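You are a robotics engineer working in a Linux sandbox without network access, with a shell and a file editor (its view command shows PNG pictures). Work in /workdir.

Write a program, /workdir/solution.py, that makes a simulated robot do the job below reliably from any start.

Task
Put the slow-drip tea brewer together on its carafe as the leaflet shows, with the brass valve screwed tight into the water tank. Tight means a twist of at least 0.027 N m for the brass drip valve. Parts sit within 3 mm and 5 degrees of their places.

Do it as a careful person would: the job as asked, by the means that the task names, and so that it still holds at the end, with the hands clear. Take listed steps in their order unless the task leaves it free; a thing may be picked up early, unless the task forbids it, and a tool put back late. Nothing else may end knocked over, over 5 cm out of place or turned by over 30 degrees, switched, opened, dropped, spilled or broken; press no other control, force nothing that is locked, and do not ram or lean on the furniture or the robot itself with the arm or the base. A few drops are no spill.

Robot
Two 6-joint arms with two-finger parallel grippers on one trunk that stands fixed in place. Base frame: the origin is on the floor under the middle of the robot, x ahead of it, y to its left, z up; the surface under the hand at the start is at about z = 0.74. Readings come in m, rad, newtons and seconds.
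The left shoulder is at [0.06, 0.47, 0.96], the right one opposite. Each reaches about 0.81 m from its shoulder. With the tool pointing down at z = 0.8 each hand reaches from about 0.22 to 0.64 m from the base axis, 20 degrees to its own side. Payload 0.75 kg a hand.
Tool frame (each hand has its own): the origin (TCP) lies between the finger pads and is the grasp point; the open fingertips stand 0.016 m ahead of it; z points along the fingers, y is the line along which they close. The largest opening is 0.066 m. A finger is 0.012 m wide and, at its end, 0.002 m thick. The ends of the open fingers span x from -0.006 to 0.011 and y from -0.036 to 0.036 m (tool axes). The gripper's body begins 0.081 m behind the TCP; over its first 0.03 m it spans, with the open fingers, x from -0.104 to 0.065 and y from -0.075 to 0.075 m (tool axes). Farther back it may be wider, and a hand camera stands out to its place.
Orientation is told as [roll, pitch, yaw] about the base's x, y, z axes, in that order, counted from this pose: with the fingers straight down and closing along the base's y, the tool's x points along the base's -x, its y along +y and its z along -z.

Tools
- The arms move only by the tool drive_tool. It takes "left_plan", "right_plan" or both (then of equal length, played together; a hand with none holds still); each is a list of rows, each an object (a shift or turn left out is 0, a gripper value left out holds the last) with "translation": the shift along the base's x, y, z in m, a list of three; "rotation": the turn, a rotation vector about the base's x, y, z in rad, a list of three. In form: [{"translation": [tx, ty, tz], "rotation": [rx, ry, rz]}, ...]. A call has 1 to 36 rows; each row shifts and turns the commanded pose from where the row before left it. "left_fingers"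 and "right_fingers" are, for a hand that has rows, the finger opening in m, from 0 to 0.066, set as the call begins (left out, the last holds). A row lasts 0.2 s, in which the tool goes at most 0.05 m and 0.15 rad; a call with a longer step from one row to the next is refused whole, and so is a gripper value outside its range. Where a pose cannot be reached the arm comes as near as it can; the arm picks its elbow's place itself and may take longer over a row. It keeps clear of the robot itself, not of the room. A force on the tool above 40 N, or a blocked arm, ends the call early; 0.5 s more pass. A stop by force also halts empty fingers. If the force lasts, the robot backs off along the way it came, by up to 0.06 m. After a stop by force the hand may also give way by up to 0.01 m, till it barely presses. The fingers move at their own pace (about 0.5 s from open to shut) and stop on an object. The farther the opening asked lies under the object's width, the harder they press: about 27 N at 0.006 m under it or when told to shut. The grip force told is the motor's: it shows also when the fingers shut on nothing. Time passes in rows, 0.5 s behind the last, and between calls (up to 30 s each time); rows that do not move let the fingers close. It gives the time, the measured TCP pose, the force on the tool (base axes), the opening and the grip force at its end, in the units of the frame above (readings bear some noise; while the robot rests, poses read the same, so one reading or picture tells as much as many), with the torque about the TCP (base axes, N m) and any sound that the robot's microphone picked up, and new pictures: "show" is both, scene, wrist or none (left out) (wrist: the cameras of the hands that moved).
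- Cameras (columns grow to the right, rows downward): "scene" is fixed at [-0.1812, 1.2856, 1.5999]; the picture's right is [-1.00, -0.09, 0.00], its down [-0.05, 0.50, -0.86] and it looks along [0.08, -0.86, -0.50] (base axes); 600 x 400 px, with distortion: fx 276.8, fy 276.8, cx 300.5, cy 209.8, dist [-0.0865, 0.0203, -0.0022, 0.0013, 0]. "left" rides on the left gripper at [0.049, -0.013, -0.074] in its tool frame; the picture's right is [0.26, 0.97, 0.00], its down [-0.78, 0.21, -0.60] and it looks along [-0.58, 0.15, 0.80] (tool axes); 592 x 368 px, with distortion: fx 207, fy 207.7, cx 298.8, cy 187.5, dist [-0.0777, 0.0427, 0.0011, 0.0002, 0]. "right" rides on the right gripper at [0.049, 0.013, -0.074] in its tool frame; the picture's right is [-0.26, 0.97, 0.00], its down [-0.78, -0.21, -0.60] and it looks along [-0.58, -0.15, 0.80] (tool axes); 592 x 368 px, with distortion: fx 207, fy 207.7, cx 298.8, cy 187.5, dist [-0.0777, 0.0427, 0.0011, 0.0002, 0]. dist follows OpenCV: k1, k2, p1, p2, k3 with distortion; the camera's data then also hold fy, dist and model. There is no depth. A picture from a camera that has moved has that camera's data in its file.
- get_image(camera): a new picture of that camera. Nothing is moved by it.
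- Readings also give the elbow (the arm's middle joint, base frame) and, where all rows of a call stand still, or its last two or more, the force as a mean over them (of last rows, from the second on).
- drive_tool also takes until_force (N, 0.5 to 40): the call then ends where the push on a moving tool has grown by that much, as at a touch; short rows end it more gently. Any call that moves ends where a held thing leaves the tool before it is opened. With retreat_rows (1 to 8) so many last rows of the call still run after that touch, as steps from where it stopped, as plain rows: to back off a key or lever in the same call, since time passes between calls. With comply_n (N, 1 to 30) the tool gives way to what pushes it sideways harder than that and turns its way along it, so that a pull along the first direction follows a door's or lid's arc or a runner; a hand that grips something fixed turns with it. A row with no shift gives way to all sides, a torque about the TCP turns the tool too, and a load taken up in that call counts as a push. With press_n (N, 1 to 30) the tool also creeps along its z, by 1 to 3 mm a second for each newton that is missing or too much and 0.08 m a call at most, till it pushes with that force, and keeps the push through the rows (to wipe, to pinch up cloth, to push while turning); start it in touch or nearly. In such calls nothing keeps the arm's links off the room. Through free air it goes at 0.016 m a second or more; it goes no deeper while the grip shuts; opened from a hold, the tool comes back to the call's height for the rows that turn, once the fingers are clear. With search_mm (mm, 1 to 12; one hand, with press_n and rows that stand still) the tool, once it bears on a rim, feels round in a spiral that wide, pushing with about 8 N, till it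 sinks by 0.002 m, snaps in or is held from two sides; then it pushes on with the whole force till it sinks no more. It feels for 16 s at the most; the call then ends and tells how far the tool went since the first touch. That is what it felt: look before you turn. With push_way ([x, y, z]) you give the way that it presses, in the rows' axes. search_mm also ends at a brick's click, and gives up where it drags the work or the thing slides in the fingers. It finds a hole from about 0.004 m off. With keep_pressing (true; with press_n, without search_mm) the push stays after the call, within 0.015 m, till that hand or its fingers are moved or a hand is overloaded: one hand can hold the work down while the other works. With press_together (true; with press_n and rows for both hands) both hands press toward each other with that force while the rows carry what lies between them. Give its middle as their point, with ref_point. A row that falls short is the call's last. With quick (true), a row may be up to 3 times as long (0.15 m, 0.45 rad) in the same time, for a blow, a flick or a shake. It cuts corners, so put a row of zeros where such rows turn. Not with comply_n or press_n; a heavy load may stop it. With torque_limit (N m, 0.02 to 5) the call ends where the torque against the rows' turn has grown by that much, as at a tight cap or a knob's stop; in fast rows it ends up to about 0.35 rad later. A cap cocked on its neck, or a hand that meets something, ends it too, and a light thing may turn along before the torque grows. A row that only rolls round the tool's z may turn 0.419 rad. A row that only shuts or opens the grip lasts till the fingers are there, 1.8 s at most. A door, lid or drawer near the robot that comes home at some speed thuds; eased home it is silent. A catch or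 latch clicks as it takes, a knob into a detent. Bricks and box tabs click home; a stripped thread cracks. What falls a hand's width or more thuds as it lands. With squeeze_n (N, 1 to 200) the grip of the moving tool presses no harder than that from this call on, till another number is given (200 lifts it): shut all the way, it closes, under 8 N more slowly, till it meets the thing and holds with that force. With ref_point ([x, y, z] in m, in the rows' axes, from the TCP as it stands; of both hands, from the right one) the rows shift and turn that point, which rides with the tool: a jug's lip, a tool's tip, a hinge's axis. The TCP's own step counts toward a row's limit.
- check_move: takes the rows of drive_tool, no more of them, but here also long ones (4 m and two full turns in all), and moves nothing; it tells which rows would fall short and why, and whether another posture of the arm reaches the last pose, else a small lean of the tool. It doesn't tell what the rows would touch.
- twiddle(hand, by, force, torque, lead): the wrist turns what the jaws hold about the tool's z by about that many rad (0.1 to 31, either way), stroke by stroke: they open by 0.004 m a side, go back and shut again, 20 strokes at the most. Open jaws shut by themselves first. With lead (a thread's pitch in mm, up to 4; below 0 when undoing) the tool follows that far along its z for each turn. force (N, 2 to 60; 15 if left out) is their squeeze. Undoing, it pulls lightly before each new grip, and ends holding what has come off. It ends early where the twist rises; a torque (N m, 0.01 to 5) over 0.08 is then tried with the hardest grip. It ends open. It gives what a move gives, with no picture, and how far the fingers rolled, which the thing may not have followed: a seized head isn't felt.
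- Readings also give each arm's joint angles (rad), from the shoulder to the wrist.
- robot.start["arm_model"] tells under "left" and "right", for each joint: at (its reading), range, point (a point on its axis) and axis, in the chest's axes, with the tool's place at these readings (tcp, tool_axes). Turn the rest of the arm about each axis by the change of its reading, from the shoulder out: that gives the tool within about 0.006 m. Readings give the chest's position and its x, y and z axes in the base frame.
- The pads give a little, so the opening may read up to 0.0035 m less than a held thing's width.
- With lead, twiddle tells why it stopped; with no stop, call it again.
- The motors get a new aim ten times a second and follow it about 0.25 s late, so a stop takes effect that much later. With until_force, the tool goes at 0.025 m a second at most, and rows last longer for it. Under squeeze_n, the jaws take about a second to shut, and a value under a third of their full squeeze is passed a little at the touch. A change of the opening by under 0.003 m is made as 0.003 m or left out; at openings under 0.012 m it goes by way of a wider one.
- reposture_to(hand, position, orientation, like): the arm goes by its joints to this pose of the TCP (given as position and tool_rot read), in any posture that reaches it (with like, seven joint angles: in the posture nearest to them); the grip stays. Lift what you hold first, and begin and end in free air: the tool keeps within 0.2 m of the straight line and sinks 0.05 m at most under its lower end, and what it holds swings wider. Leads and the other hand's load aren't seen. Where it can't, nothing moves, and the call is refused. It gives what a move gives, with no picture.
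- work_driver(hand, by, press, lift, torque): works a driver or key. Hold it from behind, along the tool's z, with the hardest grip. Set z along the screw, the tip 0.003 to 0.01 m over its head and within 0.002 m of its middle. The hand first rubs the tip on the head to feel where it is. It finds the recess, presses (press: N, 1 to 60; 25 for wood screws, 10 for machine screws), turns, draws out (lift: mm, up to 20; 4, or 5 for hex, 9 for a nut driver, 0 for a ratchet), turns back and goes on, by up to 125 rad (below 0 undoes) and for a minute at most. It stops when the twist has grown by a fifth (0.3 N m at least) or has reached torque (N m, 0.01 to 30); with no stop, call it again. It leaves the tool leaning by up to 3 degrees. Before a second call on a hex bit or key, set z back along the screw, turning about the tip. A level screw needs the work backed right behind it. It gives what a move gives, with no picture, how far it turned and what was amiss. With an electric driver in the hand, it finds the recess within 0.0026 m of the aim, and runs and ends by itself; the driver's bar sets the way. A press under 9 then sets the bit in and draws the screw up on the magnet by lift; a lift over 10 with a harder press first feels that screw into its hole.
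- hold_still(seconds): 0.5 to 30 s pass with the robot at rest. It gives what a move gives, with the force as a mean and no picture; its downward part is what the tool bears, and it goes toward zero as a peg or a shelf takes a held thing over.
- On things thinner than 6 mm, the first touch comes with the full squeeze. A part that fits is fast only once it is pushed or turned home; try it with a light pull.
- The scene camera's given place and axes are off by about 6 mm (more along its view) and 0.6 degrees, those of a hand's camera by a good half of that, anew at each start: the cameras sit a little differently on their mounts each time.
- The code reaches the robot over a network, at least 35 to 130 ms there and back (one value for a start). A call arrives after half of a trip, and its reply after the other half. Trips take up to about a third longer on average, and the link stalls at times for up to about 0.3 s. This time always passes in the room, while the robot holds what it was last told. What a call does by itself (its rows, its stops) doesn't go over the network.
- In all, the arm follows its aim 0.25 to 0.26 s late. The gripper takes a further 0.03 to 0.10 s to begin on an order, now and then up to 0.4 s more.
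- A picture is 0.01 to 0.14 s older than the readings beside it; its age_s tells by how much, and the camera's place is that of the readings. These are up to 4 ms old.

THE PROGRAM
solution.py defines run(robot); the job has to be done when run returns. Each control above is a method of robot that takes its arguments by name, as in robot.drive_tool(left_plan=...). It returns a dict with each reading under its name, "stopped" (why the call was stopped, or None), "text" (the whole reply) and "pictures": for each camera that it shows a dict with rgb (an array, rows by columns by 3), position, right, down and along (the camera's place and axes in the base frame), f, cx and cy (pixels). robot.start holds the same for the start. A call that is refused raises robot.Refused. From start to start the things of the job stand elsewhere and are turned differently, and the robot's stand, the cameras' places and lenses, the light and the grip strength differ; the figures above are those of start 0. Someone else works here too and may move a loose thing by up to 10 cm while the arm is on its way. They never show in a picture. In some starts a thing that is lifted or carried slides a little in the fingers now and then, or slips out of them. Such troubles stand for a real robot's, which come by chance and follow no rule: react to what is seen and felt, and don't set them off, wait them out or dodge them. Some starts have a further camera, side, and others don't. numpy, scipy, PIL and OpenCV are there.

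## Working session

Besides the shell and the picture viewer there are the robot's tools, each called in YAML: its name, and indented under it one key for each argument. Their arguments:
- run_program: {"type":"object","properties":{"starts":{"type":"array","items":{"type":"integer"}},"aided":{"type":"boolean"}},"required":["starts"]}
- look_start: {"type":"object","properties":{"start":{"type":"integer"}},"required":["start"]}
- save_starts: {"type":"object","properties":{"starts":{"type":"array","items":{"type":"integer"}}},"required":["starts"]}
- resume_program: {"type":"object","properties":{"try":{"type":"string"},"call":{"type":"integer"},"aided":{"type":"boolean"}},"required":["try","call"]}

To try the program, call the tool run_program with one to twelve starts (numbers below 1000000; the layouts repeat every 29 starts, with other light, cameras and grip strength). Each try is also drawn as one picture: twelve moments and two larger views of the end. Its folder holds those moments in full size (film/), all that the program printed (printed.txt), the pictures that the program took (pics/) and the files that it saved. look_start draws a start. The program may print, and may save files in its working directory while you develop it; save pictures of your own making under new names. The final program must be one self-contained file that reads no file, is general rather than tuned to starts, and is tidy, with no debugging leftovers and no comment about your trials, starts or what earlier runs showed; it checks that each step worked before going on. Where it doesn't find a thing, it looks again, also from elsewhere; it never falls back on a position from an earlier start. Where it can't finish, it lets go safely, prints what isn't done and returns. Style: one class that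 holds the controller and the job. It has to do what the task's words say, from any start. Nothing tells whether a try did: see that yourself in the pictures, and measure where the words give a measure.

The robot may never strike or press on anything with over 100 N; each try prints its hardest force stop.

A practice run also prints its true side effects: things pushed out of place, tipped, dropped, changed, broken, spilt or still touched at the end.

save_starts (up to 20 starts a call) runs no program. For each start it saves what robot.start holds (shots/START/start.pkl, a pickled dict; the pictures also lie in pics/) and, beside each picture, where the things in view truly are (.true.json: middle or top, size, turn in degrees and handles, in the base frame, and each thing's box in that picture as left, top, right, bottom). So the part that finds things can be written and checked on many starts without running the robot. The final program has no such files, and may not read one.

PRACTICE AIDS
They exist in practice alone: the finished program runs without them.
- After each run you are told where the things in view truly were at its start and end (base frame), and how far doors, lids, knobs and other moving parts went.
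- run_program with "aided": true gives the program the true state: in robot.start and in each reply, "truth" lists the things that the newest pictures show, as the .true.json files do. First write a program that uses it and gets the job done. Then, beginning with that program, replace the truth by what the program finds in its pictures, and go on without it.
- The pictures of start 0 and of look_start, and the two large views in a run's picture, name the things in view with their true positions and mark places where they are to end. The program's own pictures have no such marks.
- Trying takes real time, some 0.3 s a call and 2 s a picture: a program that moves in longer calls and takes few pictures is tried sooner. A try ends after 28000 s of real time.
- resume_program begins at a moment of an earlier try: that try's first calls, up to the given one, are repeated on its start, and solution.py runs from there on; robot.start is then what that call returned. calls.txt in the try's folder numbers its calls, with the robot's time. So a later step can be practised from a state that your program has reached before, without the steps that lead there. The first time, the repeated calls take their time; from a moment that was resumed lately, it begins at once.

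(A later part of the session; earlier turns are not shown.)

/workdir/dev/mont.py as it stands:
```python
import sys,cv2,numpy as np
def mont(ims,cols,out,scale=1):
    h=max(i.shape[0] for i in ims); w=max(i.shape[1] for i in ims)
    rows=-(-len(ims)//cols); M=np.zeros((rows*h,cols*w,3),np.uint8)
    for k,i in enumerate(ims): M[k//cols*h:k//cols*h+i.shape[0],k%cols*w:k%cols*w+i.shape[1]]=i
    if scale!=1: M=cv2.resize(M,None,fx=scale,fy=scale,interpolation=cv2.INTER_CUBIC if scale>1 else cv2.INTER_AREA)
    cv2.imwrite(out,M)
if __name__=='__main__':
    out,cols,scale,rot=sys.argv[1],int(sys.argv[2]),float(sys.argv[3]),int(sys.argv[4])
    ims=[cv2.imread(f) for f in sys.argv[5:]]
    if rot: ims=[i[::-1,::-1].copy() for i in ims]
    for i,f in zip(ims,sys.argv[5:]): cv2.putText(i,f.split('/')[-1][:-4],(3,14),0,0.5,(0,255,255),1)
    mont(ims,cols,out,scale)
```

```bash
cd /workdir && cat dev/e17.py dev/h.py dev/show.py; ls runs | tail -30; ls runs/033*; cat runs/033*/say.txt | head -120
```

```text
import pickle
np.set_printoptions(suppress=True,precision=1,linewidth=200)
NAMES={'glass carafe':'carafe','black collar':'collar','short glass chamber':'chamber','steel flower basket':'basket','copper shower plate':'plate','blue-striped water tank':'tank','bamboo lid':'lid','brass drip valve':'valve','bamboo valve holder':'holder'}
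def truthpos(r):
    o={}
    for t in r['truth']:
        if t['name'] in NAMES:
            n=NAMES[t['name']]; o[n]=np.array([t['centre'][0],t['centre'][1],t['foot_top_z'][0]])
            if n=='carafe': a=np.radians(t['yaw']); o[n]-=0.0165*np.array([np.cos(a),np.sin(a),0])
    return o
def say(*a): print(*a,file=open('say.txt','a'))
class Tap:
    def __init__(s,r): s.r=r; s.start=r.start; s.Refused=r.Refused; s.n=0
    def __getattr__(s,k):
        def f(**a):
            s.n+=1; s.last=getattr(s.r,k)(**a)
            odd=[str(v)[8:70] if kk=='stopped' else kk+' '+str(v) for kk,v in s.last.items() if 'reach' in kk or 'heard' in kk or (kk=='stopped' and v)]
            if odd: print('  call',s.n,k,odd)
            return s.last
        return f
class Aided(Brewer):
    def __init__(s,r): Brewer.__init__(s,r); s.log=[]; s.raw={}
    def look(s,h,tag=''):
        v=Brewer.look(s,h); r=s.robot.last; v.truth=truthpos(r); v.raw={NAMES.get(t['name']):t for t in r['truth']}; s.raw.update(v.raw); l=s.arms[h].load
        s.log.append((tag,h,r,{k:x for k,x in s.now.items() if k not in('pictures','text','truth')},dict(call=s.robot.n,feet=dict(s.feet),built=list(s.built),load=l and SimpleNamespace(**vars(l)))))
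        n=tag.split()[-1]; n=n if n in PARTS else 'valve'
        if tag!='survey': say(s.robot.n,tag,h,round(np.arccos(-v.tool[1][2,2]),2),s.gap(h),*[(m,t['centre'],t['foot_top_z'][0],t['tilt'],t['yaw']) for m,t in v.raw.items() if m==n or (s.built and m==s.top() and tag[:4] not in('pick','shut'))])
        return v
    def true(s,v,n):
        t=v.raw.get(n)
        if t: return SimpleNamespace(foot=np.r_[v.truth[n][:2],t['centre'][2]-PARTS[n][2]*MM/2],axis=np.array([0,0,np.cos(np.radians(t['tilt']))]),tilt=t['tilt'])
    def locate(s,v,n):
        f=s.true(v,n)
        if f and f.tilt>15: print('TIPPED',n,v.raw[n]); raise Trouble
        if f and norm(f.foot-s.feet[n])<0.03:
            r=n in RINGS and s.fit_part(v,n,f.foot,0.04)
            if r and norm(r.foot-f.foot)<0.008 and not s.log[-1][0].startswith('back'): f.foot[:2]=r.foot[:2]
            return f
    def check_load(s,v):
        l=s.arms[v.hand].load; P,Q=v.tool; f=s.true(v,l.name)
        if not s.holds(v.hand,l.name): raise Mishap('left the fingers')
        new=(f.foot-P)@Q
        if f.tilt>2 or abs(new-l.foot).max()>0.007: print('  slid',s.robot.n,l.name,s.log[-1][0],(new-l.foot)*1e3,'tilt',f.tilt)
        l.foot=new
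    def locate_tower(s,v): return s.true(v,s.top()).foot
    def search(s,n):
        for h in HANDS:
            if s.pose(h)[0][2]<0.95: s.travel(h,s.pose(h)[0]*[1,1,0]+[0,0,0.95],attitude(heading_to(h,s.pose(h)[0]),max(0,norm(s.pose(h)[0][:2]-SHOULDER[h][:2])-0.52)*5)); s.look(h,'search '+n)
        r=s.robot.get_image(camera='scene'); T=truthpos(r); t=[t for t in r['truth'] if NAMES.get(t['name'])==n]; print('  search',n,s.feet[n]*1e3,t and (t[0]['centre'],t[0]['tilt']))
        if n in T: s.feet[n]=T[n]
        if t and t[0]['tilt']>15: raise Trouble('tipped')
    def survey(s):
        s.feet={n:f for n,f in truthpos(s.robot.start).items()}; V=[]
        for h in HANDS: s.anchor(h)
        s.swing('right',np.array([0.3,-0.55,1.08]),attitude(0))
        for h in HANDS:
            sg=1 if h=='left' else -1
            for x,y,z,t,sw in [(0.33,0.28,1.0,-0.3,0),(0.32,0.12,1.0,-0.25,0),(0.33,-0.02,0.97,0.15,0.3),(0.48,0.10,0.97,0.15,0),(0.40,0.12,0.95,0.3,-0.5),(0.52,0.28,0.99,-0.1,0),(0.45,0.3,0.97,0,1.0)]:
                p=np.array([x,y*sg,z]); s.swing(h,p,attitude(heading_to(h,p)+sw*sg*(-1 if t==0 else 1),t)); V.append(s.look(h,'survey'))
            s.swing(h,np.array([0.3,0.55*sg,1.08]),attitude(0))
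            s.fit_fingers(h,V[-7:])
        for spread in(0.1,0.02):
            S=[];places={}
            for v in V:
                s.place_view(v); s.feet.update(v.truth)
                for n,f in v.truth.items():
                    if n not in RINGS: continue
                    top=f+UP*PARTS[n][2]*MM; ray=top-v.position
                    if norm(ray)>0.45 or unit(ray)[2]>-0.3: continue
                    r=s.fit_part(v,n,f,spread)
                    if r and r.score>0.4 and r.free>0.8:
                        key=(n,)+tuple(f); places[key]=top; S.append(SimpleNamespace(hand=v.hand,q=v.q,seen=r.seen,key=key))
            s.calibrate(S,places,True)
        s.feet={n:s.feet[n] for n in PARTS}
        s.table_edge=min(min(f[0] for f in s.feet.values())-0.055,0.35)
def run(robot):
    b=Aided(Tap(robot))
    try: b.work(); print('DONE',[(np.array(b.raw[n]['centre'][:2])-b.feet['carafe'][:2])*1e3 for n in list(PARTS)[1:]])
    except Trouble as e: print('trouble',e,b.built)
    finally: pickle.dump((b.log,{h:np.r_[a.offsets,a.mount] for h,a in b.arms.items()},robot.start),open('log.pkl','wb'))
import sys,pickle,glob,os,time; sys.path.insert(0,'/workdir/dev')
src=''.join(open(f).read() for f in sorted(glob.glob('/workdir/src/[a-y]_*.py')))
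exec(compile(src,'sol','exec'))
from mont import mont
np.set_printoptions(suppress=True,precision=1,linewidth=200)
NAMES={'glass carafe':'carafe','black collar':'collar','short glass chamber':'chamber','steel flower basket':'basket','copper shower plate':'plate','blue-striped water tank':'tank','bamboo lid':'lid','brass drip valve':'valve','bamboo valve holder':'holder'}
def truthpos(r):
    o={}
    for t in r['truth']:
        if t['name'] in NAMES:
            n=NAMES[t['name']]; o[n]=np.array([t['centre'][0],t['centre'][1],t['foot_top_z'][0]])
            if n=='carafe': a=np.radians(t['yaw']); o[n]-=0.0165*np.array([np.cos(a),np.sin(a),0])
    return o
class Replay:
    def __init__(s,start): s.start=start
    def drive_tool(s,**k): return s.l
    def get_image(s,camera): return s.r
def load(run,tags=None):
    log,moves,start=pickle.load(open(f'/workdir/runs/{run}/log.pkl','rb')); R=Replay(start); b=Brewer(R); V=[]
    for t,c,r,l in log:
        if tags and t not in tags: continue
        R.l,R.r=l,r; v=b.look(c); v.tag=t; v.truth=truthpos(r) if 'truth' in r else {}; V.append(v)
    return b,V
def dots(im,px,col=(0,0,255),s=1):
    for p in px.reshape(-1,2): cv2.circle(im,(int(round((p[0]+.5)*s-.5)),int(round((p[1]+.5)*s-.5))),1 if s>1 else 0,col,-1)
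RUNS11=['011_start%d'%i for i in(1,2,5,6,7,8,10,13,15,16,19,24)]
def aided_cal(b,V,fixed=True):
    for h in HANDS: b.fit_fingers(h,[v for v in V if v.hand==h and v.gap>0.064][:8])
    for spread in(0.1,0.02):
        S=[];places={}
        for v in V:
            b.place_view(v)
            for n,f in v.truth.items():
                if n not in RINGS: continue
                top=f+UP*PARTS[n][2]*MM; ray=top-v.position
                if norm(ray)>0.45 or unit(ray)[2]>-0.3: continue
                r=b.fit_part(v,n,f,spread)
                if r and r.score>0.4 and r.free>0.8:
                    key=(n,)+tuple(f); places[key]=top; S.append(SimpleNamespace(hand=v.hand,q=v.q,seen=r.seen,key=key))
        p0=dict(places); m=b.calibrate(S,places,fixed)
    for v in V: b.place_view(v)
    return S,p0,places,m
import sys,pickle,cv2,numpy as np,re
from mont import mont
log=pickle.load(open(f'/workdir/runs/{sys.argv[1]}/log.pkl','rb'))[0]; ims=[]
for k,(t,h,r,l) in enumerate(log):
    if re.search(sys.argv[2],f'{t} #{k};'):
        im=r['pictures'][h]['rgb'][::-1,::-1,::-1][60:,130:462].astype(np.float32); im=cv2.resize((255*(im/255)**0.75).astype(np.uint8),None,fx=1.4,fy=1.4,interpolation=cv2.INTER_CUBIC)
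        cv2.putText(im,f'{k} {t} {h[0]}',(3,14),0,0.5,(0,255,255),1); ims.append(im)
mont(ims,4,'/workdir/pics/m.png',float(sys.argv[3]) if len(sys.argv)>3 else 1)
011_start7
011_start8
012_start0
013_start0
013_start9
014_start9
015_start9
016_start5
017_start5
018_start1
019_start1
020_start1
020_start2
021_start1
022_start1
023_start1
024_start1
024_start2
025_start1
025_start2
025_start3
026_start1
026_start2
027_start1
028_start1
029_start1
030_start1
031_start1
032_start1
033_start5
calls.txt
film
film.png
log.pkl
pics
printed.txt
say.txt
solution.py
50 pick carafe left 0.01 0.066 ('carafe', [0.313, 0.006, 0.784], 0.74, 0, 69.0)
53 pick carafe left 0.0 0.066 ('carafe', [0.313, 0.006, 0.784], 0.74, 0, 69.0)
57 shut carafe left 0.0 0.0551 ('carafe', [0.314, 0.007, 0.784], 0.74, 0, 69.0)
65 search carafe left 0.0 0.0657 ('carafe', [0.303, 0.031, 0.784], 0.74, 0, 66.0)
69 pick carafe left 0.0 0.0657 ('carafe', [0.303, 0.031, 0.784], 0.74, 0, 66.0)
72 pick carafe left 0.01 0.0657 ('carafe', [0.303, 0.031, 0.784], 0.74, 0, 66.0)
76 shut carafe left 0.0 0.0548 ('carafe', [0.303, 0.031, 0.784], 0.74, 0, 66.0)
80 aside carafe left 0.0 0.0548 ('carafe', [0.309, 0.067, 0.811], 0.767, 0, 69.0)
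84 near carafe left 0.01 0.0548 ('carafe', [0.307, 0.065, 0.79], 0.746, 0, 69.0)
87 down carafe left 0.01 0.0548 ('carafe', [0.307, 0.065, 0.784], 0.74, 0, 69.0)
91 back carafe left 0.01 0.0657 ('carafe', [0.307, 0.065, 0.784], 0.74, 0, 69.0)
94 pick collar left 0.0 0.0657 ('collar', [0.415, 0.243, 0.753], 0.74, 0, 7.0)
97 pick collar left 0.0 0.0657 ('collar', [0.415, 0.243, 0.753], 0.74, 0, 7.0)
101 shut collar left 0.0 0.0564 ('collar', [0.416, 0.244, 0.753], 0.74, 1, 7.0)
105 aside collar left 0.0 0.0564 ('carafe', [0.307, 0.065, 0.784], 0.74, 0, 69.0) ('collar', [0.321, 0.022, 0.857], 0.844, 1, -4.0)
109 near collar left 0.0 0.0564 ('carafe', [0.307, 0.065, 0.784], 0.74, 0, 69.0) ('collar', [0.301, 0.049, 0.848], 0.834, 1, -4.0)
112 down collar left 0.0 0.0564 ('carafe', [0.307, 0.065, 0.784], 0.74, 0, 69.0) ('collar', [0.301, 0.05, 0.831], 0.818, 0, -4.0)
116 back collar left 0.01 0.066 ('carafe', [0.307, 0.065, 0.784], 0.74, 0, 69.0) ('collar', [0.301, 0.049, 0.831], 0.818, 0, -4.0)
119 pick chamber left 0.14 0.066 ('chamber', [0.487, 0.039, 0.769], 0.74, 0, 169.0)
122 pick chamber left 0.15 0.066 ('chamber', [0.487, 0.039, 0.769], 0.74, 0, 169.0)
128 shut chamber left 0.16 0.0548 ('chamber', [0.487, 0.038, 0.772], 0.742, 0, 169.0)
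132 aside chamber left 0.16 0.0548 ('collar', [0.301, 0.049, 0.831], 0.818, 0, -4.0) ('chamber', [0.313, 0.028, 0.893], 0.864, 0, 154.0)
136 near chamber left 0.16 0.0548 ('collar', [0.301, 0.049, 0.831], 0.818, 0, -4.0) ('chamber', [0.301, 0.05, 0.881], 0.852, 0, 154.0)
140 down chamber left 0.17 0.0548 ('collar', [0.301, 0.049, 0.831], 0.818, 0, -4.0) ('chamber', [0.301, 0.049, 0.861], 0.832, 0, 155.0)
144 back chamber left 0.17 0.0657 ('collar', [0.301, 0.049, 0.831], 0.818, 0, -4.0) ('chamber', [0.301, 0.049, 0.861], 0.832, 0, 155.0)
147 pick basket left 0.0 0.0657 ('basket', [0.594, 0.312, 0.763], 0.74, 0, -119.0)
150 pick basket left 0.0 0.0657 ('basket', [0.594, 0.312, 0.763], 0.74, 0, -119.0)
154 shut basket left 0.0 0.0535 ('basket', [0.594, 0.314, 0.763], 0.74, 0, -119.0)
158 aside basket left 0.0 0.0535 ('chamber', [0.301, 0.049, 0.861], 0.832, 0, 155.0) ('basket', [0.32, 0.02, 0.928], 0.905, 0, -163.0)
162 near basket left 0.01 0.0535 ('chamber', [0.301, 0.049, 0.861], 0.832, 0, 155.0) ('basket', [0.301, 0.049, 0.92], 0.897, 0, -163.0)
165 down basket left 0.0 0.0535 ('chamber', [0.301, 0.048, 0.861], 0.832, 0, 154.0) ('basket', [0.301, 0.049, 0.881], 0.858, 0, -163.0)
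169 back basket left 0.0 0.0653 ('chamber', [0.301, 0.048, 0.861], 0.832, 0, 154.0) ('basket', [0.302, 0.048, 0.881], 0.858, 0, -162.0)
174 pick plate right 0.15 0.066 ('plate', [0.442, -0.182, 0.75], 0.74, 0, -1.0)
177 pick plate right 0.15 0.066 ('plate', [0.442, -0.182, 0.75], 0.74, 0, -1.0)
181 shut plate right 0.15 0.0551 ('plate', [0.443, -0.181, 0.751], 0.74, 0, -1.0)
185 aside plate right 0.14 0.0545 ('basket', [0.302, 0.048, 0.881], 0.858, 0, -162.0) ('plate', [0.3, 0.073, 0.928], 0.917, 1, 61.0)
189 near plate right 0.15 0.0545 ('basket', [0.302, 0.048, 0.881], 0.858, 0, -162.0) ('plate', [0.303, 0.046, 0.923], 0.912, 0, 61.0)
197 down plate right 0.16 0.0545 ('basket', [0.302, 0.048, 0.881], 0.858, 0, -162.0) ('plate', [0.303, 0.048, 0.91], 0.899, 1, 61.0)
201 back plate right 0.17 0.066 ('basket', [0.302, 0.048, 0.881], 0.858, 0, -162.0) ('plate', [0.303, 0.049, 0.907], 0.897, 0, 61.0)
204 pick tank right 0.3 0.066 ('tank', [0.581, -0.107, 0.775], 0.74, 0, 93.0)
207 pick tank right 0.3 0.066 ('tank', [0.581, -0.107, 0.775], 0.74, 0, 93.0)
211 shut tank right 0.3 0.0551 ('tank', [0.582, -0.108, 0.775], 0.74, 0, 93.0)
215 aside tank right 0.3 0.0551 ('plate', [0.303, 0.049, 0.907], 0.897, 0, 61.0) ('tank', [0.305, 0.063, 0.972], 0.936, 0, 123.0)
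219 near tank right 0.3 0.0551 ('plate', [0.303, 0.049, 0.907], 0.897, 0, 61.0) ('tank', [0.302, 0.048, 0.96], 0.925, 0, 123.0)
223 down tank right 0.31 0.0551 ('plate', [0.304, 0.049, 0.908], 0.897, 0, 61.0) ('tank', [0.305, 0.049, 0.943], 0.908, 0, 123.0)
227 back tank right 0.31 0.066 ('plate', [0.303, 0.048, 0.907], 0.897, 0, 61.0) ('tank', [0.303, 0.049, 0.943], 0.908, 0, 123.0)
231 pick valve left 0.0 0.0653 ('valve', [0.29, 0.313, 0.803], 0.751, 0, -53.0)
234 pick valve left 0.0 0.0653 ('valve', [0.29, 0.313, 0.803], 0.751, 0, -53.0)
238 shut valve left 0.0 0.0145 ('valve', [0.291, 0.313, 0.803], 0.751, 1, -52.0)
242 aside valve left 0.0 0.0145 ('tank', [0.303, 0.049, 0.943], 0.908, 0, 123.0) ('valve', [0.301, 0.05, 1.043], 0.991, 1, -78.0)
246 near valve left 0.01 0.0145 ('tank', [0.303, 0.049, 0.943], 0.908, 0, 123.0) ('valve', [0.304, 0.051, 0.982], 0.93, 1, -78.0)
250 down valve left 0.01 0.0145 ('tank', [0.303, 0.049, 0.943], 0.908, 1, 123.0) ('valve', [0.303, 0.049, 0.967], 0.915, 1, -78.0)
254 back valve left 0.0 0.066 ('tank', [0.303, 0.049, 0.943], 0.908, 0, 123.0) ('valve', [0.303, 0.049, 0.966], 0.914, 0, -78.0)
257 knob left 0.03 0.066 ('tank', [0.303, 0.049, 0.943], 0.908, 0, 123.0) ('valve', [0.303, 0.049, 0.966], 0.914, 0, -78.0)
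264 turned 5 5.1 True left 0.01 0.0145 ('tank', [0.305, 0.049, 0.943], 0.908, 1, 121.0) ('valve', [0.306, 0.049, 0.965], 0.913, 1, -9.0)
270 knob left 0.01 0.066 ('tank', [0.303, 0.05, 0.943], 0.908, 0, 121.0) ('valve', [0.303, 0.05, 0.965], 0.913, 0, -9.0)
277 turned 5 10.1 True left 0.0 0.0145 ('tank', [0.305, 0.05, 0.943], 0.908, 1, 119.0) ('valve', [0.306, 0.05, 0.964], 0.912, 1, 60.0)
283 knob left 0.0 0.066 ('tank', [0.304, 0.051, 0.943], 0.908, 0, 120.0) ('valve', [0.304, 0.051, 0.964], 0.912, 0, 61.0)
292 turned 5 13.3 False left 0.0 0.0145 ('tank', [0.305, 0.052, 0.943], 0.908, 0, 89.0) ('valve', [0.305, 0.052, 0.964], 0.912, 0, -112.0)
298 knob left 0.0 0.066 ('tank', [0.304, 0.052, 0.943], 0.908, 0, 89.0) ('valve', [0.304, 0.052, 0.963], 0.911, 0, -112.0)
306 turned 10 13.4 False left 0.01 0.0145 ('tank', [0.305, 0.052, 0.943], 0.908, 0, 80.0) ('valve', [0.305, 0.052, 0.964], 0.912, 0, -120.0)
312 knob left 0.0 0.066 ('tank', [0.304, 0.051, 0.943], 0.908, 0, 80.0) ('valve', [0.304, 0.051, 0.963], 0.911, 0, -120.0)
318 turned 14 13.7 False left 0.02 0.0145 ('tank', [0.305, 0.052, 0.943], 0.908, 0, 79.0) ('valve', [0.305, 0.051, 0.964], 0.912, 0, -121.0)
325 pick lid left 0.01 0.066 ('lid', [0.418, 0.143, 0.749], 0.74, 0, 160.0)
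328 pick lid left 0.01 0.066 ('lid', [0.418, 0.143, 0.749], 0.74, 0, 160.0)
332 shut lid left 0.0 0.0561 ('lid', [0.418, 0.143, 0.749], 0.74, 0, 160.0)
336 aside lid left 0.0 0.0554 ('tank', [0.304, 0.051, 0.943], 0.908, 0, 80.0) ('lid', [0.33, 0.025, 1.038], 1.028, 0, 111.0)
340 near lid left 0.01 0.0554 ('tank', [0.304, 0.051, 0.943], 0.908, 0, 80.0) ('lid', [0.303, 0.052, 1.033], 1.023, 1, 111.0)
346 down lid left 0.0 0.0554 ('tank', [0.304, 0.051, 0.943], 0.908, 0, 80.0) ('lid', [0.304, 0.051, 0.981], 0.971, 0, 111.0)
350 back lid left 0.0 0.066 ('tank', [0.304, 0.051, 0.943], 0.908, 0, 80.0) ('lid', [0.304, 0.051, 0.98], 0.971, 0, 111.0)
```

View /workdir/runs/033_start5/film.png

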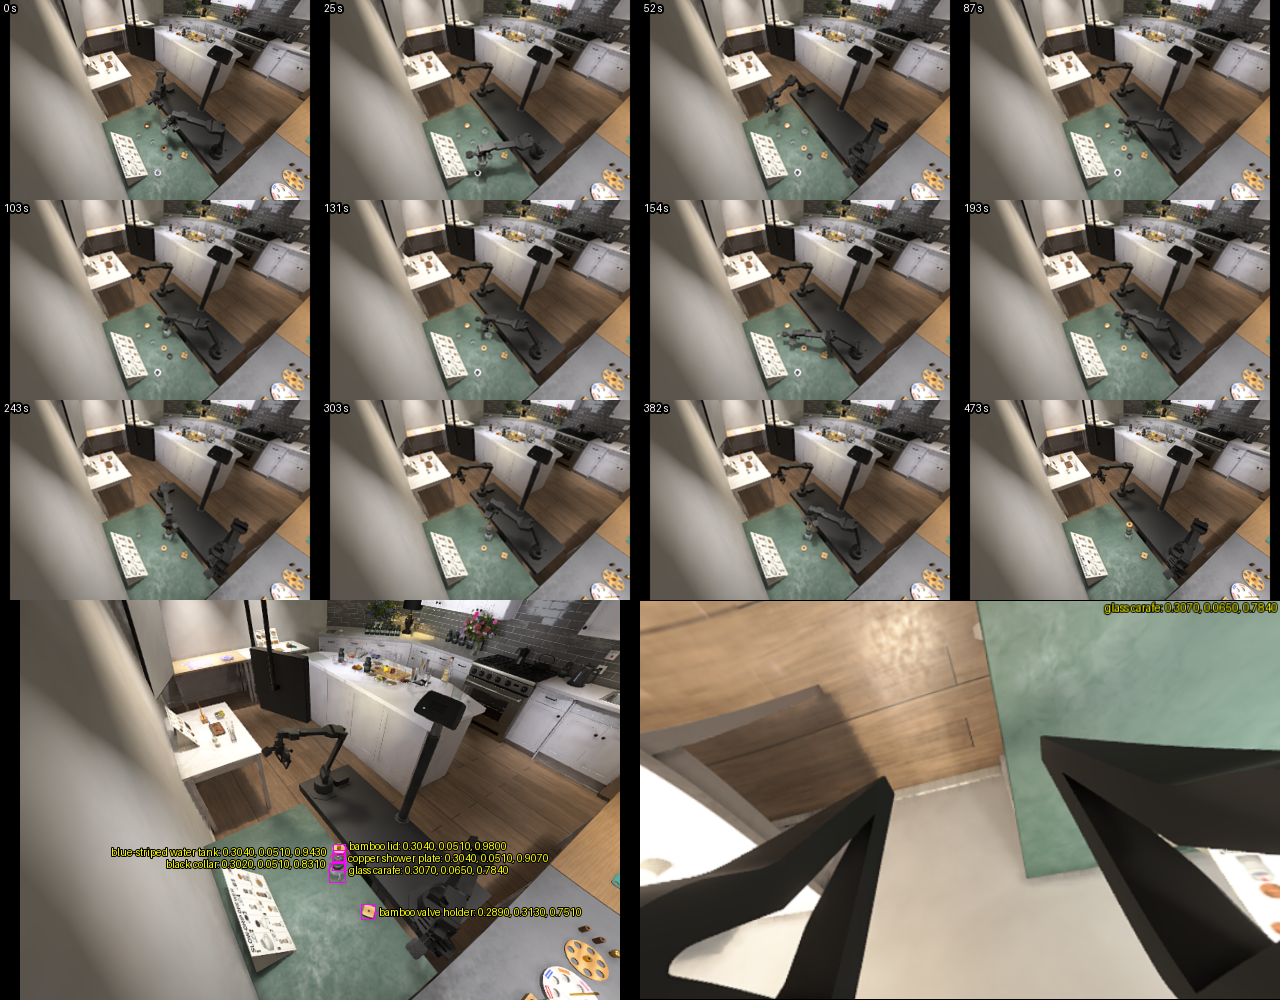

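```bash
cd /workdir && diff <(cat src/[a-y]_*.py dev/e17.py) solution.py && echo same; df -h /workdir | tail -1; du -sh runs/033_start5 runs; cat dev/layouts.py; python dev/layouts.py 2>&1 | head -40
```

```text
same
/dev/vda        252G  3.2G   78G   4% /
83M	runs/033_start5
1.6G	runs
import json,glob,numpy as np
N={'glass carafe':'carafe','black collar':'collar','short glass chamber':'chamber','steel flower basket':'basket','copper shower plate':'plate','blue-striped water tank':'tank','bamboo lid':'lid','brass drip valve':'valve','leaflet':'leaflet'}
def layout(s):
    T={}
    for f in glob.glob(f'/workdir/shots/{s}/pics/*.true.json'):
        for t in json.load(open(f))['things']: T[N.get(t['name'],t['name'])]=t
    c=T['carafe']; a=np.radians(c['yaw']); c['centre']=[c['centre'][0]-.0165*np.cos(a),c['centre'][1]-.0165*np.sin(a),c['centre'][2]]
    return T
```

run_program:
  starts: [3,14,24,8,16,30,35,40,46,50,55,57]
  aided: true

```text
start 3: the program ran to its end; ended at 114 s after 90 calls; force stops 1, the hardest at 40 N; side effects: db carafe is still touched; picture: runs/034_start3/film.png
truly, at the start (base frame, m): glass carafe middle [0.484, -0.081, 0.784], turned -86.0 degrees; black collar middle [0.47, 0.347, 0.753], turned -63.0 degrees; short glass chamber middle [0.485, -0.357, 0.769], turned -111.0 degrees; steel flower basket middle [0.54, 0.076, 0.763], turned 160.0 degrees; copper shower plate middle [0.598, -0.186, 0.75], turned -162.0 degrees; blue-striped water tank middle [0.446, 0.062, 0.775], turned 162.0 degrees; bamboo lid middle [0.543, 0.222, 0.749], turned 22.0 degrees; brass drip valve middle [0.417, 0.158, 0.803], turned -78.0 degrees; bamboo valve holder middle [0.417, 0.158, 0.751], turned -78.0 degrees
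truly, at the end (base frame, m): glass carafe middle [0.495, -0.057, 0.88], turned -81.0 degrees; black collar middle [0.411, 0.444, 0.753], turned -51.0 degrees; steel flower basket middle [0.54, 0.076, 0.763], turned 160.0 degrees; copper shower plate middle [0.598, -0.186, 0.75], turned -162.0 degrees; blue-striped water tank middle [0.446, 0.062, 0.775], turned 162.0 degrees; bamboo lid middle [0.543, 0.222, 0.749], turned 22.0 degrees; brass drip valve middle [0.417, 0.158, 0.803], turned -78.0 degrees; bamboo valve holder middle [0.417, 0.158, 0.751], turned -78.0 degrees; leaflet middle [0.808, 0.011, 0.873], turned -85.0 degrees
  call 90 drive_tool ['in row 7 (left hand): the force on the tool passed its limit a']
the left hand was stopped on its way: stopped in row 7 (left hand): the force on the tool passed its limit at 40 N (the readings are from after the stop); the commanded pose is now the measured one
trouble still holding []

start 14: the program ran to its end; ended at 431 s after 329 calls; force stops 0; side effects: none; picture: runs/034_start14/film.png
truly, at the start (base frame, m): glass carafe middle [0.321, 0.002, 0.784], turned -165.0 degrees; black collar middle [0.42, -0.124, 0.753], turned -37.0 degrees; short glass chamber middle [0.31, -0.349, 0.769], turned 34.0 degrees; steel flower basket middle [0.466, 0.367, 0.763], turned -145.0 degrees; copper shower plate middle [0.566, -0.098, 0.75], turned -88.0 degrees; blue-striped water tank middle [0.46, -0.312, 0.775], turned 95.0 degrees; bamboo lid middle [0.45, 0.238, 0.749], turned 166.0 degrees; brass drip valve middle [0.321, 0.173, 0.803], turned -87.0 degrees; bamboo valve holder middle [0.321, 0.173, 0.751], turned -87.0 degrees
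truly, at the end (base frame, m): glass carafe middle [0.432, 0.229, 0.784], turned -127.0 degrees; black collar middle [0.442, 0.242, 0.831], turned 13.0 degrees; short glass chamber middle [0.441, 0.241, 0.861], turned 90.0 degrees; steel flower basket middle [0.442, 0.24, 0.881], turned 113.0 degrees; copper shower plate middle [0.438, 0.244, 0.913], turned -21.0 degrees; blue-striped water tank middle [0.451, 0.233, 0.944], turned 131.0 degrees; bamboo lid middle [0.49, 0.07, 0.749], turned -137.0 degrees; bamboo valve holder middle [0.321, 0.173, 0.751], turned -87.0 degrees; leaflet middle [0.775, 0.061, 0.873], turned -83.0 degrees
TIPPED tank {'name': 'blue-striped water tank', 'centre': [0.451, 0.233, 0.944], 'size': [0.056, 0.056, 0.07], 'yaw': 131.0, 'tilt': 27, 'foot_top_z': [0.898, 0.99]}
trouble  ['carafe', 'collar', 'chamber', 'basket', 'plate']

start 24: the program ran to its end; ended at 388 s after 329 calls; force stops 0; side effects: db shower is still touched; picture: runs/034_start24/film.png
truly, at the start (base frame, m): glass carafe middle [0.418, -0.345, 0.784], turned 11.0 degrees; black collar middle [0.323, -0.146, 0.753], turned 129.0 degrees; short glass chamber middle [0.479, 0.014, 0.769], turned -159.0 degrees; steel flower basket middle [0.317, 0.026, 0.763], turned -34.0 degrees; copper shower plate middle [0.547, -0.35, 0.75], turned -58.0 degrees; blue-striped water tank middle [0.417, -0.129, 0.775], turned -15.0 degrees; bamboo lid middle [0.467, 0.309, 0.749], turned 9.0 degrees; brass drip valve middle [0.333, 0.158, 0.803], turned -112.0 degrees; bamboo valve holder middle [0.333, 0.158, 0.751], turned -112.0 degrees
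truly, at the end (base frame, m): glass carafe middle [0.48, 0.228, 0.784], turned 84.0 degrees; black collar middle [0.479, 0.211, 0.831], turned 146.0 degrees; short glass chamber middle [0.479, 0.211, 0.861], turned -143.0 degrees; steel flower basket middle [0.48, 0.211, 0.881], turned -8.0 degrees; copper shower plate middle [0.482, 0.212, 0.93], turned 12.0 degrees; blue-striped water tank middle [0.417, -0.129, 0.775], turned -15.0 degrees; bamboo lid middle [0.55, 0.394, 0.749], turned 28.0 degrees; brass drip valve middle [0.333, 0.158, 0.803], turned -112.0 degrees; bamboo valve holder middle [0.333, 0.158, 0.751], turned -112.0 degrees
the lid is not where it was
  search lid [467. 309. 740.] ([0.473, 0.238, 0.749], 0)
  call 94 drive_tool ['in row 1 (right hand): the held thing left the tool; the comma']
the right hand was stopped on its way: stopped in row 1 (right hand): the held thing left the tool; the commanded pose is now the measured one
  search carafe [ 403.6 -347.6  740. ] ([0.4, -0.343, 0.784], 0)
the plate does not go down to its place
trouble still holding ['carafe', 'collar', 'chamber', 'basket']

start 8: the program ran to its end; ended at 610 s after 454 calls; force stops 0; side effects: none; picture: runs/034_start8/film.png
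truly, at the start (base frame, m): glass carafe middle [0.731, 0.293, 0.784], turned 6.0 degrees; black collar middle [0.466, 0.149, 0.753], turned -111.0 degrees; short glass chamber middle [0.471, -0.179, 0.769], turned -85.0 degrees; steel flower basket middle [0.44, 0.029, 0.763], turned -8.0 degrees; copper shower plate middle [0.407, -0.052, 0.75], turned -7.0 degrees; blue-striped water tank middle [0.581, -0.343, 0.775], turned 119.0 degrees; bamboo lid middle [0.519, 0.256, 0.749], turned -44.0 degrees; brass drip valve middle [0.586, 0.382, 0.803], turned -83.0 degrees; bamboo valve holder middle [0.586, 0.382, 0.751], turned -83.0 degrees
truly, at the end (base frame, m): glass carafe middle [0.521, 0.28, 0.784], turned 14.0 degrees; black collar middle [0.504, 0.276, 0.831], turned -55.0 degrees; short glass chamber middle [0.503, 0.275, 0.861], turned -67.0 degrees; steel flower basket middle [0.502, 0.275, 0.881], turned -3.0 degrees; copper shower plate middle [0.501, 0.274, 0.907], turned -46.0 degrees; blue-striped water tank middle [0.501, 0.274, 0.943], turned 173.0 degrees; bamboo lid middle [0.5, 0.273, 0.98], turned -42.0 degrees; brass drip valve middle [0.501, 0.274, 0.963], turned -158.0 degrees
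  call 421 drive_tool ['in row 7 (left hand): the torque grew by the amount asked; the']
DONE [array([-3.8, -4.6]), array([-4.8, -5.6]), array([-5.8, -5.6]), array([-6.8, -6.6]), array([-6.8, -6.6]), array([-6.8, -6.6]), array([-7.8, -7.6])]

start 16: the program ran to its end; ended at 664 s after 464 calls; force stops 0; side effects: none; picture: runs/034_start16/film.png
truly, at the start (base frame, m): glass carafe middle [0.664, 0.189, 0.784], turned -170.0 degrees; black collar middle [0.428, 0.12, 0.753], turned -174.0 degrees; short glass chamber middle [0.417, -0.141, 0.769], turned -107.0 degrees; steel flower basket middle [0.625, -0.101, 0.763], turned -120.0 degrees; copper shower plate middle [0.506, -0.273, 0.75], turned 64.0 degrees; blue-striped water tank middle [0.697, -0.192, 0.775], turned 7.0 degrees; bamboo lid middle [0.566, 0.318, 0.749], turned 172.0 degrees; brass drip valve middle [0.514, 0.178, 0.803], turned -66.0 degrees; bamboo valve holder middle [0.514, 0.178, 0.751], turned -66.0 degrees
truly, at the end (base frame, m): glass carafe middle [0.495, 0.303, 0.784], turned -159.0 degrees; black collar middle [0.51, 0.31, 0.831], turned -88.0 degrees; short glass chamber middle [0.51, 0.311, 0.861], turned -122.0 degrees; steel flower basket middle [0.51, 0.312, 0.881], turned -104.0 degrees; copper shower plate middle [0.51, 0.313, 0.907], turned 59.0 degrees; blue-striped water tank middle [0.511, 0.314, 0.943], turned 1.0 degrees; bamboo lid middle [0.51, 0.313, 0.98], turned 168.0 degrees; brass drip valve middle [0.511, 0.314, 0.963], turned -50.0 degrees
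  call 429 drive_tool ['in row 4 (left hand): the torque grew by the amount asked; the']
DONE [array([-5.6,  5.4]), array([-5.6,  6.4]), array([-5.6,  7.4]), array([-5.6,  8.4]), array([-4.6,  9.4]), array([-4.6,  9.4]), array([-5.6,  8.4])]

start 30: the program ran to its end; ended at 513 s after 387 calls; force stops 0; side effects: none; picture: runs/034_start30/film.png
truly, at the start (base frame, m): glass carafe middle [0.467, 0.003, 0.784], turned -154.0 degrees; black collar middle [0.329, 0.117, 0.753], turned 15.0 degrees; short glass chamber middle [0.554, -0.357, 0.769], turned -103.0 degrees; steel flower basket middle [0.326, -0.142, 0.763], turned 138.0 degrees; copper shower plate middle [0.458, -0.24, 0.75], turned 141.0 degrees; blue-striped water tank middle [0.587, -0.19, 0.775], turned 87.0 degrees; bamboo lid middle [0.547, 0.181, 0.749], turned -65.0 degrees; brass drip valve middle [0.387, 0.248, 0.803], turned -110.0 degrees; bamboo valve holder middle [0.387, 0.248, 0.751], turned -110.0 degrees
truly, at the end (base frame, m): glass carafe middle [0.327, 0.071, 0.784], turned -162.0 degrees; black collar middle [0.344, 0.077, 0.831], turned 9.0 degrees; short glass chamber middle [0.345, 0.077, 0.861], turned -59.0 degrees; steel flower basket middle [0.345, 0.078, 0.881], turned 140.0 degrees; copper shower plate middle [0.346, 0.078, 0.907], turned 165.0 degrees; blue-striped water tank middle [0.346, 0.077, 0.943], turned 41.0 degrees; bamboo lid middle [0.345, 0.077, 0.98], turned -37.0 degrees; brass drip valve middle [0.346, 0.077, 0.963], turned 150.0 degrees
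  call 323 drive_tool ['in row 26 (left hand): the torque grew by the amount asked; th']
  call 337 drive_tool ['in row 13 (left hand): the torque grew by the amount asked; th']
  call 354 drive_tool ['in row 5 (left hand): the torque grew by the amount asked; the']
DONE [array([2.4, 1.6]), array([3.4, 1.6]), array([3.4, 2.6]), array([4.4, 2.6]), array([4.4, 1.6]), array([4.4, 1.6]), array([3.4, 1.6])]

start 35: the program ran to its end; ended at 580 s after 428 calls; force stops 0; side effects: none; picture: runs/034_start35/film.png
truly, at the start (base frame, m): glass carafe middle [0.571, 0.313, 0.784], turned -36.0 degrees; black collar middle [0.405, 0.031, 0.753], turned -130.0 degrees; short glass chamber middle [0.597, 0.085, 0.769], turned 103.0 degrees; steel flower basket middle [0.347, 0.166, 0.763], turned 27.0 degrees; copper shower plate middle [0.544, -0.095, 0.75], turned 159.0 degrees; blue-striped water tank middle [0.497, 0.056, 0.775], turned 166.0 degrees; bamboo lid middle [0.417, 0.321, 0.749], turned 74.0 degrees; brass drip valve middle [0.309, 0.377, 0.803], turned -98.0 degrees; bamboo valve holder middle [0.309, 0.377, 0.751], turned -98.0 degrees
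truly, at the end (base frame, m): glass carafe middle [0.377, 0.141, 0.784], turned -78.0 degrees; black collar middle [0.375, 0.158, 0.831], turned 120.0 degrees; short glass chamber middle [0.376, 0.158, 0.861], turned 75.0 degrees; steel flower basket middle [0.377, 0.158, 0.881], turned 7.0 degrees; copper shower plate middle [0.378, 0.158, 0.907], turned 158.0 degrees; blue-striped water tank middle [0.378, 0.158, 0.943], turned 23.0 degrees; bamboo lid middle [0.379, 0.158, 0.98], turned -52.0 degrees; brass drip valve middle [0.378, 0.158, 0.964], turned 98.0 degrees; bamboo valve holder middle [0.309, 0.377, 0.751], turned -98.0 degrees
the collar is not where it was
  search collar [403.2  31.6 740. ] ([0.335, 0.042, 0.753], 0)
  call 121 drive_tool ['in row 4 (left hand): the held thing left the tool; the comman']
the collar did not come up
  search collar [330.1  38.7 740. ] ([0.348, 0.036, 0.753], 0)
  call 139 drive_tool ['in row 5 (left hand): the held thing left the tool; the comman']
the collar did not come up
  search collar [344.6  34.2 740. ] ([0.333, 0.027, 0.753], 0)
  call 381 drive_tool ['in row 6 (left hand): the torque grew by the amount asked; the']
  call 394 drive_tool ['in row 3 (left hand): the torque grew by the amount asked; the']
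DONE [array([8., 4.]), array([9., 4.]), array([10.,  4.]), array([11.,  4.]), array([11.,  4.]), array([11.,  4.]), array([12.,  4.])]

start 40: the program ran to its end; ended at 515 s after 402 calls; force stops 0; side effects: none; picture: runs/034_start40/film.png
truly, at the start (base frame, m): glass carafe middle [0.563, 0.041, 0.784], turned -33.0 degrees; black collar middle [0.548, 0.19, 0.753], turned 8.0 degrees; short glass chamber middle [0.453, -0.156, 0.769], turned -109.0 degrees; steel flower basket middle [0.429, 0.13, 0.763], turned 84.0 degrees; copper shower plate middle [0.457, -0.27, 0.75], turned -158.0 degrees; blue-striped water tank middle [0.566, -0.238, 0.775], turned 28.0 degrees; bamboo lid middle [0.401, -0.033, 0.749], turned 145.0 degrees; brass drip valve middle [0.526, 0.327, 0.803], turned -82.0 degrees; bamboo valve holder middle [0.526, 0.327, 0.751], turned -82.0 degrees
truly, at the end (base frame, m): glass carafe middle [0.43, 0.129, 0.784], turned -36.0 degrees; black collar middle [0.417, 0.139, 0.831], turned -41.0 degrees; short glass chamber middle [0.418, 0.138, 0.861], turned -44.0 degrees; steel flower basket middle [0.42, 0.138, 0.881], turned 113.0 degrees; copper shower plate middle [0.421, 0.138, 0.907], turned -101.0 degrees; blue-striped water tank middle [0.421, 0.138, 0.943], turned 0.0 degrees; bamboo lid middle [0.422, 0.138, 0.98], turned 177.0 degrees; brass drip valve middle [0.421, 0.138, 0.963], turned -128.0 degrees
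  call 342 drive_tool ['in row 25 (left hand): the torque grew by the amount asked; th']
  call 354 drive_tool ['in row 3 (left hand): the torque grew by the amount asked; the']
  call 369 drive_tool ['in row 4 (left hand): the torque grew by the amount asked; the']
DONE [array([1.3, 0.3]), array([ 2.3, -0.7]), array([ 4.3, -0.7]), array([ 5.3, -0.7]), array([ 5.3, -0.7]), array([ 5.3, -0.7]), array([ 6.3, -0.7])]

start 46: the program ran to its end; ended at 497 s after 384 calls; force stops 0; side effects: none; picture: runs/034_start46/film.png
truly, at the start (base frame, m): glass carafe middle [0.484, 0.096, 0.784], turned -83.0 degrees; black collar middle [0.333, -0.091, 0.753], turned 117.0 degrees; short glass chamber middle [0.331, 0.19, 0.769], turned 56.0 degrees; steel flower basket middle [0.659, 0.101, 0.763], turned 145.0 degrees; copper shower plate middle [0.448, -0.027, 0.75], turned -37.0 degrees; blue-striped water tank middle [0.366, -0.221, 0.775], turned -45.0 degrees; bamboo lid middle [0.658, 0.196, 0.749], turned 167.0 degrees; brass drip valve middle [0.45, 0.326, 0.803], turned -105.0 degrees; bamboo valve holder middle [0.45, 0.326, 0.751], turned -105.0 degrees
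truly, at the end (base frame, m): glass carafe middle [0.464, 0.18, 0.784], turned -77.0 degrees; black collar middle [0.461, 0.196, 0.831], turned 145.0 degrees; short glass chamber middle [0.462, 0.195, 0.861], turned 17.0 degrees; steel flower basket middle [0.463, 0.195, 0.881], turned 128.0 degrees; copper shower plate middle [0.463, 0.195, 0.907], turned -17.0 degrees; blue-striped water tank middle [0.464, 0.195, 0.943], turned -16.0 degrees; bamboo lid middle [0.464, 0.195, 0.98], turned 157.0 degrees; brass drip valve middle [0.464, 0.195, 0.963], turned 147.0 degrees; bamboo valve holder middle [0.45, 0.326, 0.751], turned -105.0 degrees
  call 257 drive_tool ['in row 5 (left hand): the held thing left the tool; the comman']
the valve did not come up
  search valve [451.2 325.8 740. ] ([0.451, 0.326, 0.803], 0)
  call 328 drive_tool ['in row 21 (left hand): the torque grew by the amount asked; th']
  call 340 drive_tool ['in row 3 (left hand): the torque grew by the amount asked; the']
  call 352 drive_tool ['in row 3 (left hand): the torque grew by the amount asked; the']
DONE [array([ 0.7, -0.1]), array([ 1.7, -1.1]), array([ 2.7, -1.1]), array([ 2.7, -1.1]), array([ 3.7, -1.1]), array([ 3.7, -1.1]), array([ 3.7, -1.1])]

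start 50: the program ran to its end; ended at 553 s after 392 calls; force stops 0; side effects: db tank is still touched; picture: runs/034_start50/film.png
truly, at the start (base frame, m): glass carafe middle [0.476, -0.009, 0.784], turned 67.0 degrees; black collar middle [0.343, -0.112, 0.753], turned -3.0 degrees; short glass chamber middle [0.329, -0.005, 0.769], turned -79.0 degrees; steel flower basket middle [0.394, 0.409, 0.763], turned -67.0 degrees; copper shower plate middle [0.439, -0.219, 0.75], turned -21.0 degrees; blue-striped water tank middle [0.331, -0.293, 0.775], turned -178.0 degrees; bamboo lid middle [0.369, 0.2, 0.749], turned -105.0 degrees; brass drip valve middle [0.457, 0.223, 0.803], turned -57.0 degrees; bamboo valve holder middle [0.457, 0.223, 0.751], turned -57.0 degrees
truly, at the end (base frame, m): glass carafe middle [0.346, 0.093, 0.784], turned 81.0 degrees; black collar middle [0.344, 0.077, 0.831], turned 8.0 degrees; short glass chamber middle [0.345, 0.077, 0.861], turned -101.0 degrees; steel flower basket middle [0.345, 0.076, 0.881], turned -104.0 degrees; copper shower plate middle [0.346, 0.076, 0.907], turned 10.0 degrees; blue-striped water tank middle [0.296, 0.143, 1.203], turned 52.0 degrees; bamboo lid middle [0.369, 0.2, 0.749], turned -105.0 degrees; brass drip valve middle [0.293, 0.145, 1.223], turned 78.0 degrees
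  call 202 drive_tool ['in row 6 (right hand): the held thing left the tool; the comma', 'heard thud']
the right hand was stopped on its way: stopped in row 6 (right hand): the held thing left the tool; the commanded pose is now the measured one
  search plate [ 441.9 -220.3  740. ] ([0.493, -0.244, 0.751], 0)
  call 339 drive_tool ['in row 7 (left hand): the torque grew by the amount asked; the']
the valve is not in the tank
  search valve [345.  75. 911.] ([0.346, 0.077, 1.051], 3)
there is no free place for the valve
there is no free place for the valve
there is no free place for the valve
there is no free place for the valve
there is no free place for the valve
there is no free place for the valve
  call 384 drive_tool ['left hand out of reach, approached as far as the arm can row 3 (row 3: joint 5 at its end (1 is at the shoulder); short by 0.012 m and 0.017 rad)']
there is no free place for the valve
  call 386 drive_tool ['left hand out of reach, approached as far as the arm can row 2 (row 2: joint 5 at its end (1 is at the shoulder); short by 0.006 m and 0.0 rad)']
there is no free place for the valve
  call 388 drive_tool ['left hand out of reach, approached as far as the arm can row 2 (row 2: joint 5 at its end (1 is at the shoulder); short by 0.006 m and 0.0 rad)']
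there is no free place for the valve
  call 390 drive_tool ['left hand out of reach, approached as far as the arm can row 2 (row 2: joint 5 at its end (1 is at the shoulder); short by 0.006 m and 0.0 rad)']
there is no free place for the valve
  call 392 drive_tool ['left hand out of reach, approached as far as the arm can row 2 (row 2: joint 5 at its end (1 is at the shoulder); short by 0.006 m and 0.0 rad)']
trouble the valve could not be put in its place ['carafe', 'collar', 'chamber', 'basket', 'plate', 'tank']

start 55: the program ran to its end; ended at 302 s after 226 calls; force stops 0; side effects: none; picture: runs/034_start55/film.png
truly, at the start (base frame, m): glass carafe middle [0.454, -0.026, 0.784], turned 35.0 degrees; black collar middle [0.542, 0.176, 0.753], turned 161.0 degrees; short glass chamber middle [0.325, -0.332, 0.769], turned -94.0 degrees; steel flower basket middle [0.454, -0.144, 0.763], turned -7.0 degrees; copper shower plate middle [0.607, -0.192, 0.75], turned 67.0 degrees; blue-striped water tank middle [0.356, -0.178, 0.775], turned 45.0 degrees; bamboo lid middle [0.631, 0.312, 0.749], turned 22.0 degrees; brass drip valve middle [0.337, 0.222, 0.803], turned -93.0 degrees; bamboo valve holder middle [0.337, 0.222, 0.751], turned -93.0 degrees
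truly, at the end (base frame, m): glass carafe middle [0.355, 0.085, 0.784], turned 34.0 degrees; black collar middle [0.342, 0.076, 0.831], turned 136.0 degrees; short glass chamber middle [0.342, 0.075, 0.861], turned -20.0 degrees; steel flower basket middle [0.342, 0.076, 0.881], turned 21.0 degrees; copper shower plate middle [0.342, 0.075, 0.907], turned 103.0 degrees; blue-striped water tank middle [0.494, -0.084, 0.768], turned -166.0 degrees; bamboo lid middle [0.631, 0.312, 0.749], turned 22.0 degrees; brass drip valve middle [0.337, 0.222, 0.803], turned -93.0 degrees; bamboo valve holder middle [0.337, 0.222, 0.751], turned -93.0 degrees; pink-capped rose tube middle [0.184, 0.831, 0.798], turned 20.0 degrees; blue-capped pea flower tube middle [0.128, 0.831, 0.798], turned -25.0 degrees
  slid 125 chamber aside chamber [ 6.5 -0.5 12.5] tilt 1
  call 204 drive_tool ['in row 4 (right hand): the held thing left the tool; the comma']
the tank did not come up
  search tank [ 359.8 -178.2  740. ] ([0.359, -0.176, 0.775], 0)
  call 223 drive_tool ['in row 23 (right hand): the held thing left the tool; the comm', 'heard thud']
the right hand was stopped on its way: stopped in row 23 (right hand): the held thing left the tool; the commanded pose is now the measured one
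  search tank [361.1  33.6 740. ] ([0.494, -0.084, 0.768], 90)
trouble tipped ['carafe', 'collar', 'chamber', 'basket', 'plate']

start 57: the program ran to its end; ended at 466 s after 351 calls; force stops 0; side effects: none; picture: runs/034_start57/film.png
truly, at the start (base frame, m): glass carafe middle [0.585, -0.141, 0.784], turned 61.0 degrees; black collar middle [0.421, -0.009, 0.753], turned 159.0 degrees; short glass chamber middle [0.315, -0.136, 0.769], turned 115.0 degrees; steel flower basket middle [0.569, 0.322, 0.763], turned 44.0 degrees; copper shower plate middle [0.417, -0.118, 0.75], turned 94.0 degrees; blue-striped water tank middle [0.478, -0.267, 0.775], turned 92.0 degrees; bamboo lid middle [0.565, 0.115, 0.749], turned 0.0 degrees; brass drip valve middle [0.468, 0.282, 0.803], turned -126.0 degrees; bamboo valve holder middle [0.468, 0.282, 0.751], turned -126.0 degrees
truly, at the end (base frame, m): glass carafe middle [0.333, 0.142, 0.784], turned 97.0 degrees; black collar middle [0.336, 0.126, 0.831], turned 151.0 degrees; short glass chamber middle [0.337, 0.126, 0.861], turned 115.0 degrees; steel flower basket middle [0.338, 0.126, 0.881], turned -46.0 degrees; copper shower plate middle [0.337, 0.126, 0.907], turned 128.0 degrees; blue-striped water tank middle [0.337, 0.125, 0.943], turned 21.0 degrees; bamboo lid middle [0.337, 0.124, 0.98], turned 1.0 degrees; brass drip valve middle [0.337, 0.125, 0.964], turned 64.0 degrees; pink-capped rose tube middle [0.184, 0.831, 0.798], turned 20.0 degrees
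the carafe is not where it was
  search carafe [ 577.  -155.4  740. ] ([0.636, -0.224, 0.784], 0)
  call 302 drive_tool ['in row 4 (left hand): the torque grew by the amount asked; the']
  call 314 drive_tool ['in row 5 (left hand): the torque grew by the amount asked; the']
DONE [array([3.6, 1.1]), array([4.6, 1.1]), array([5.6, 1.1]), array([4.6, 1.1]), array([4.6, 0.1]), array([4.6, 0.1]), array([ 4.6, -0.9])]
```

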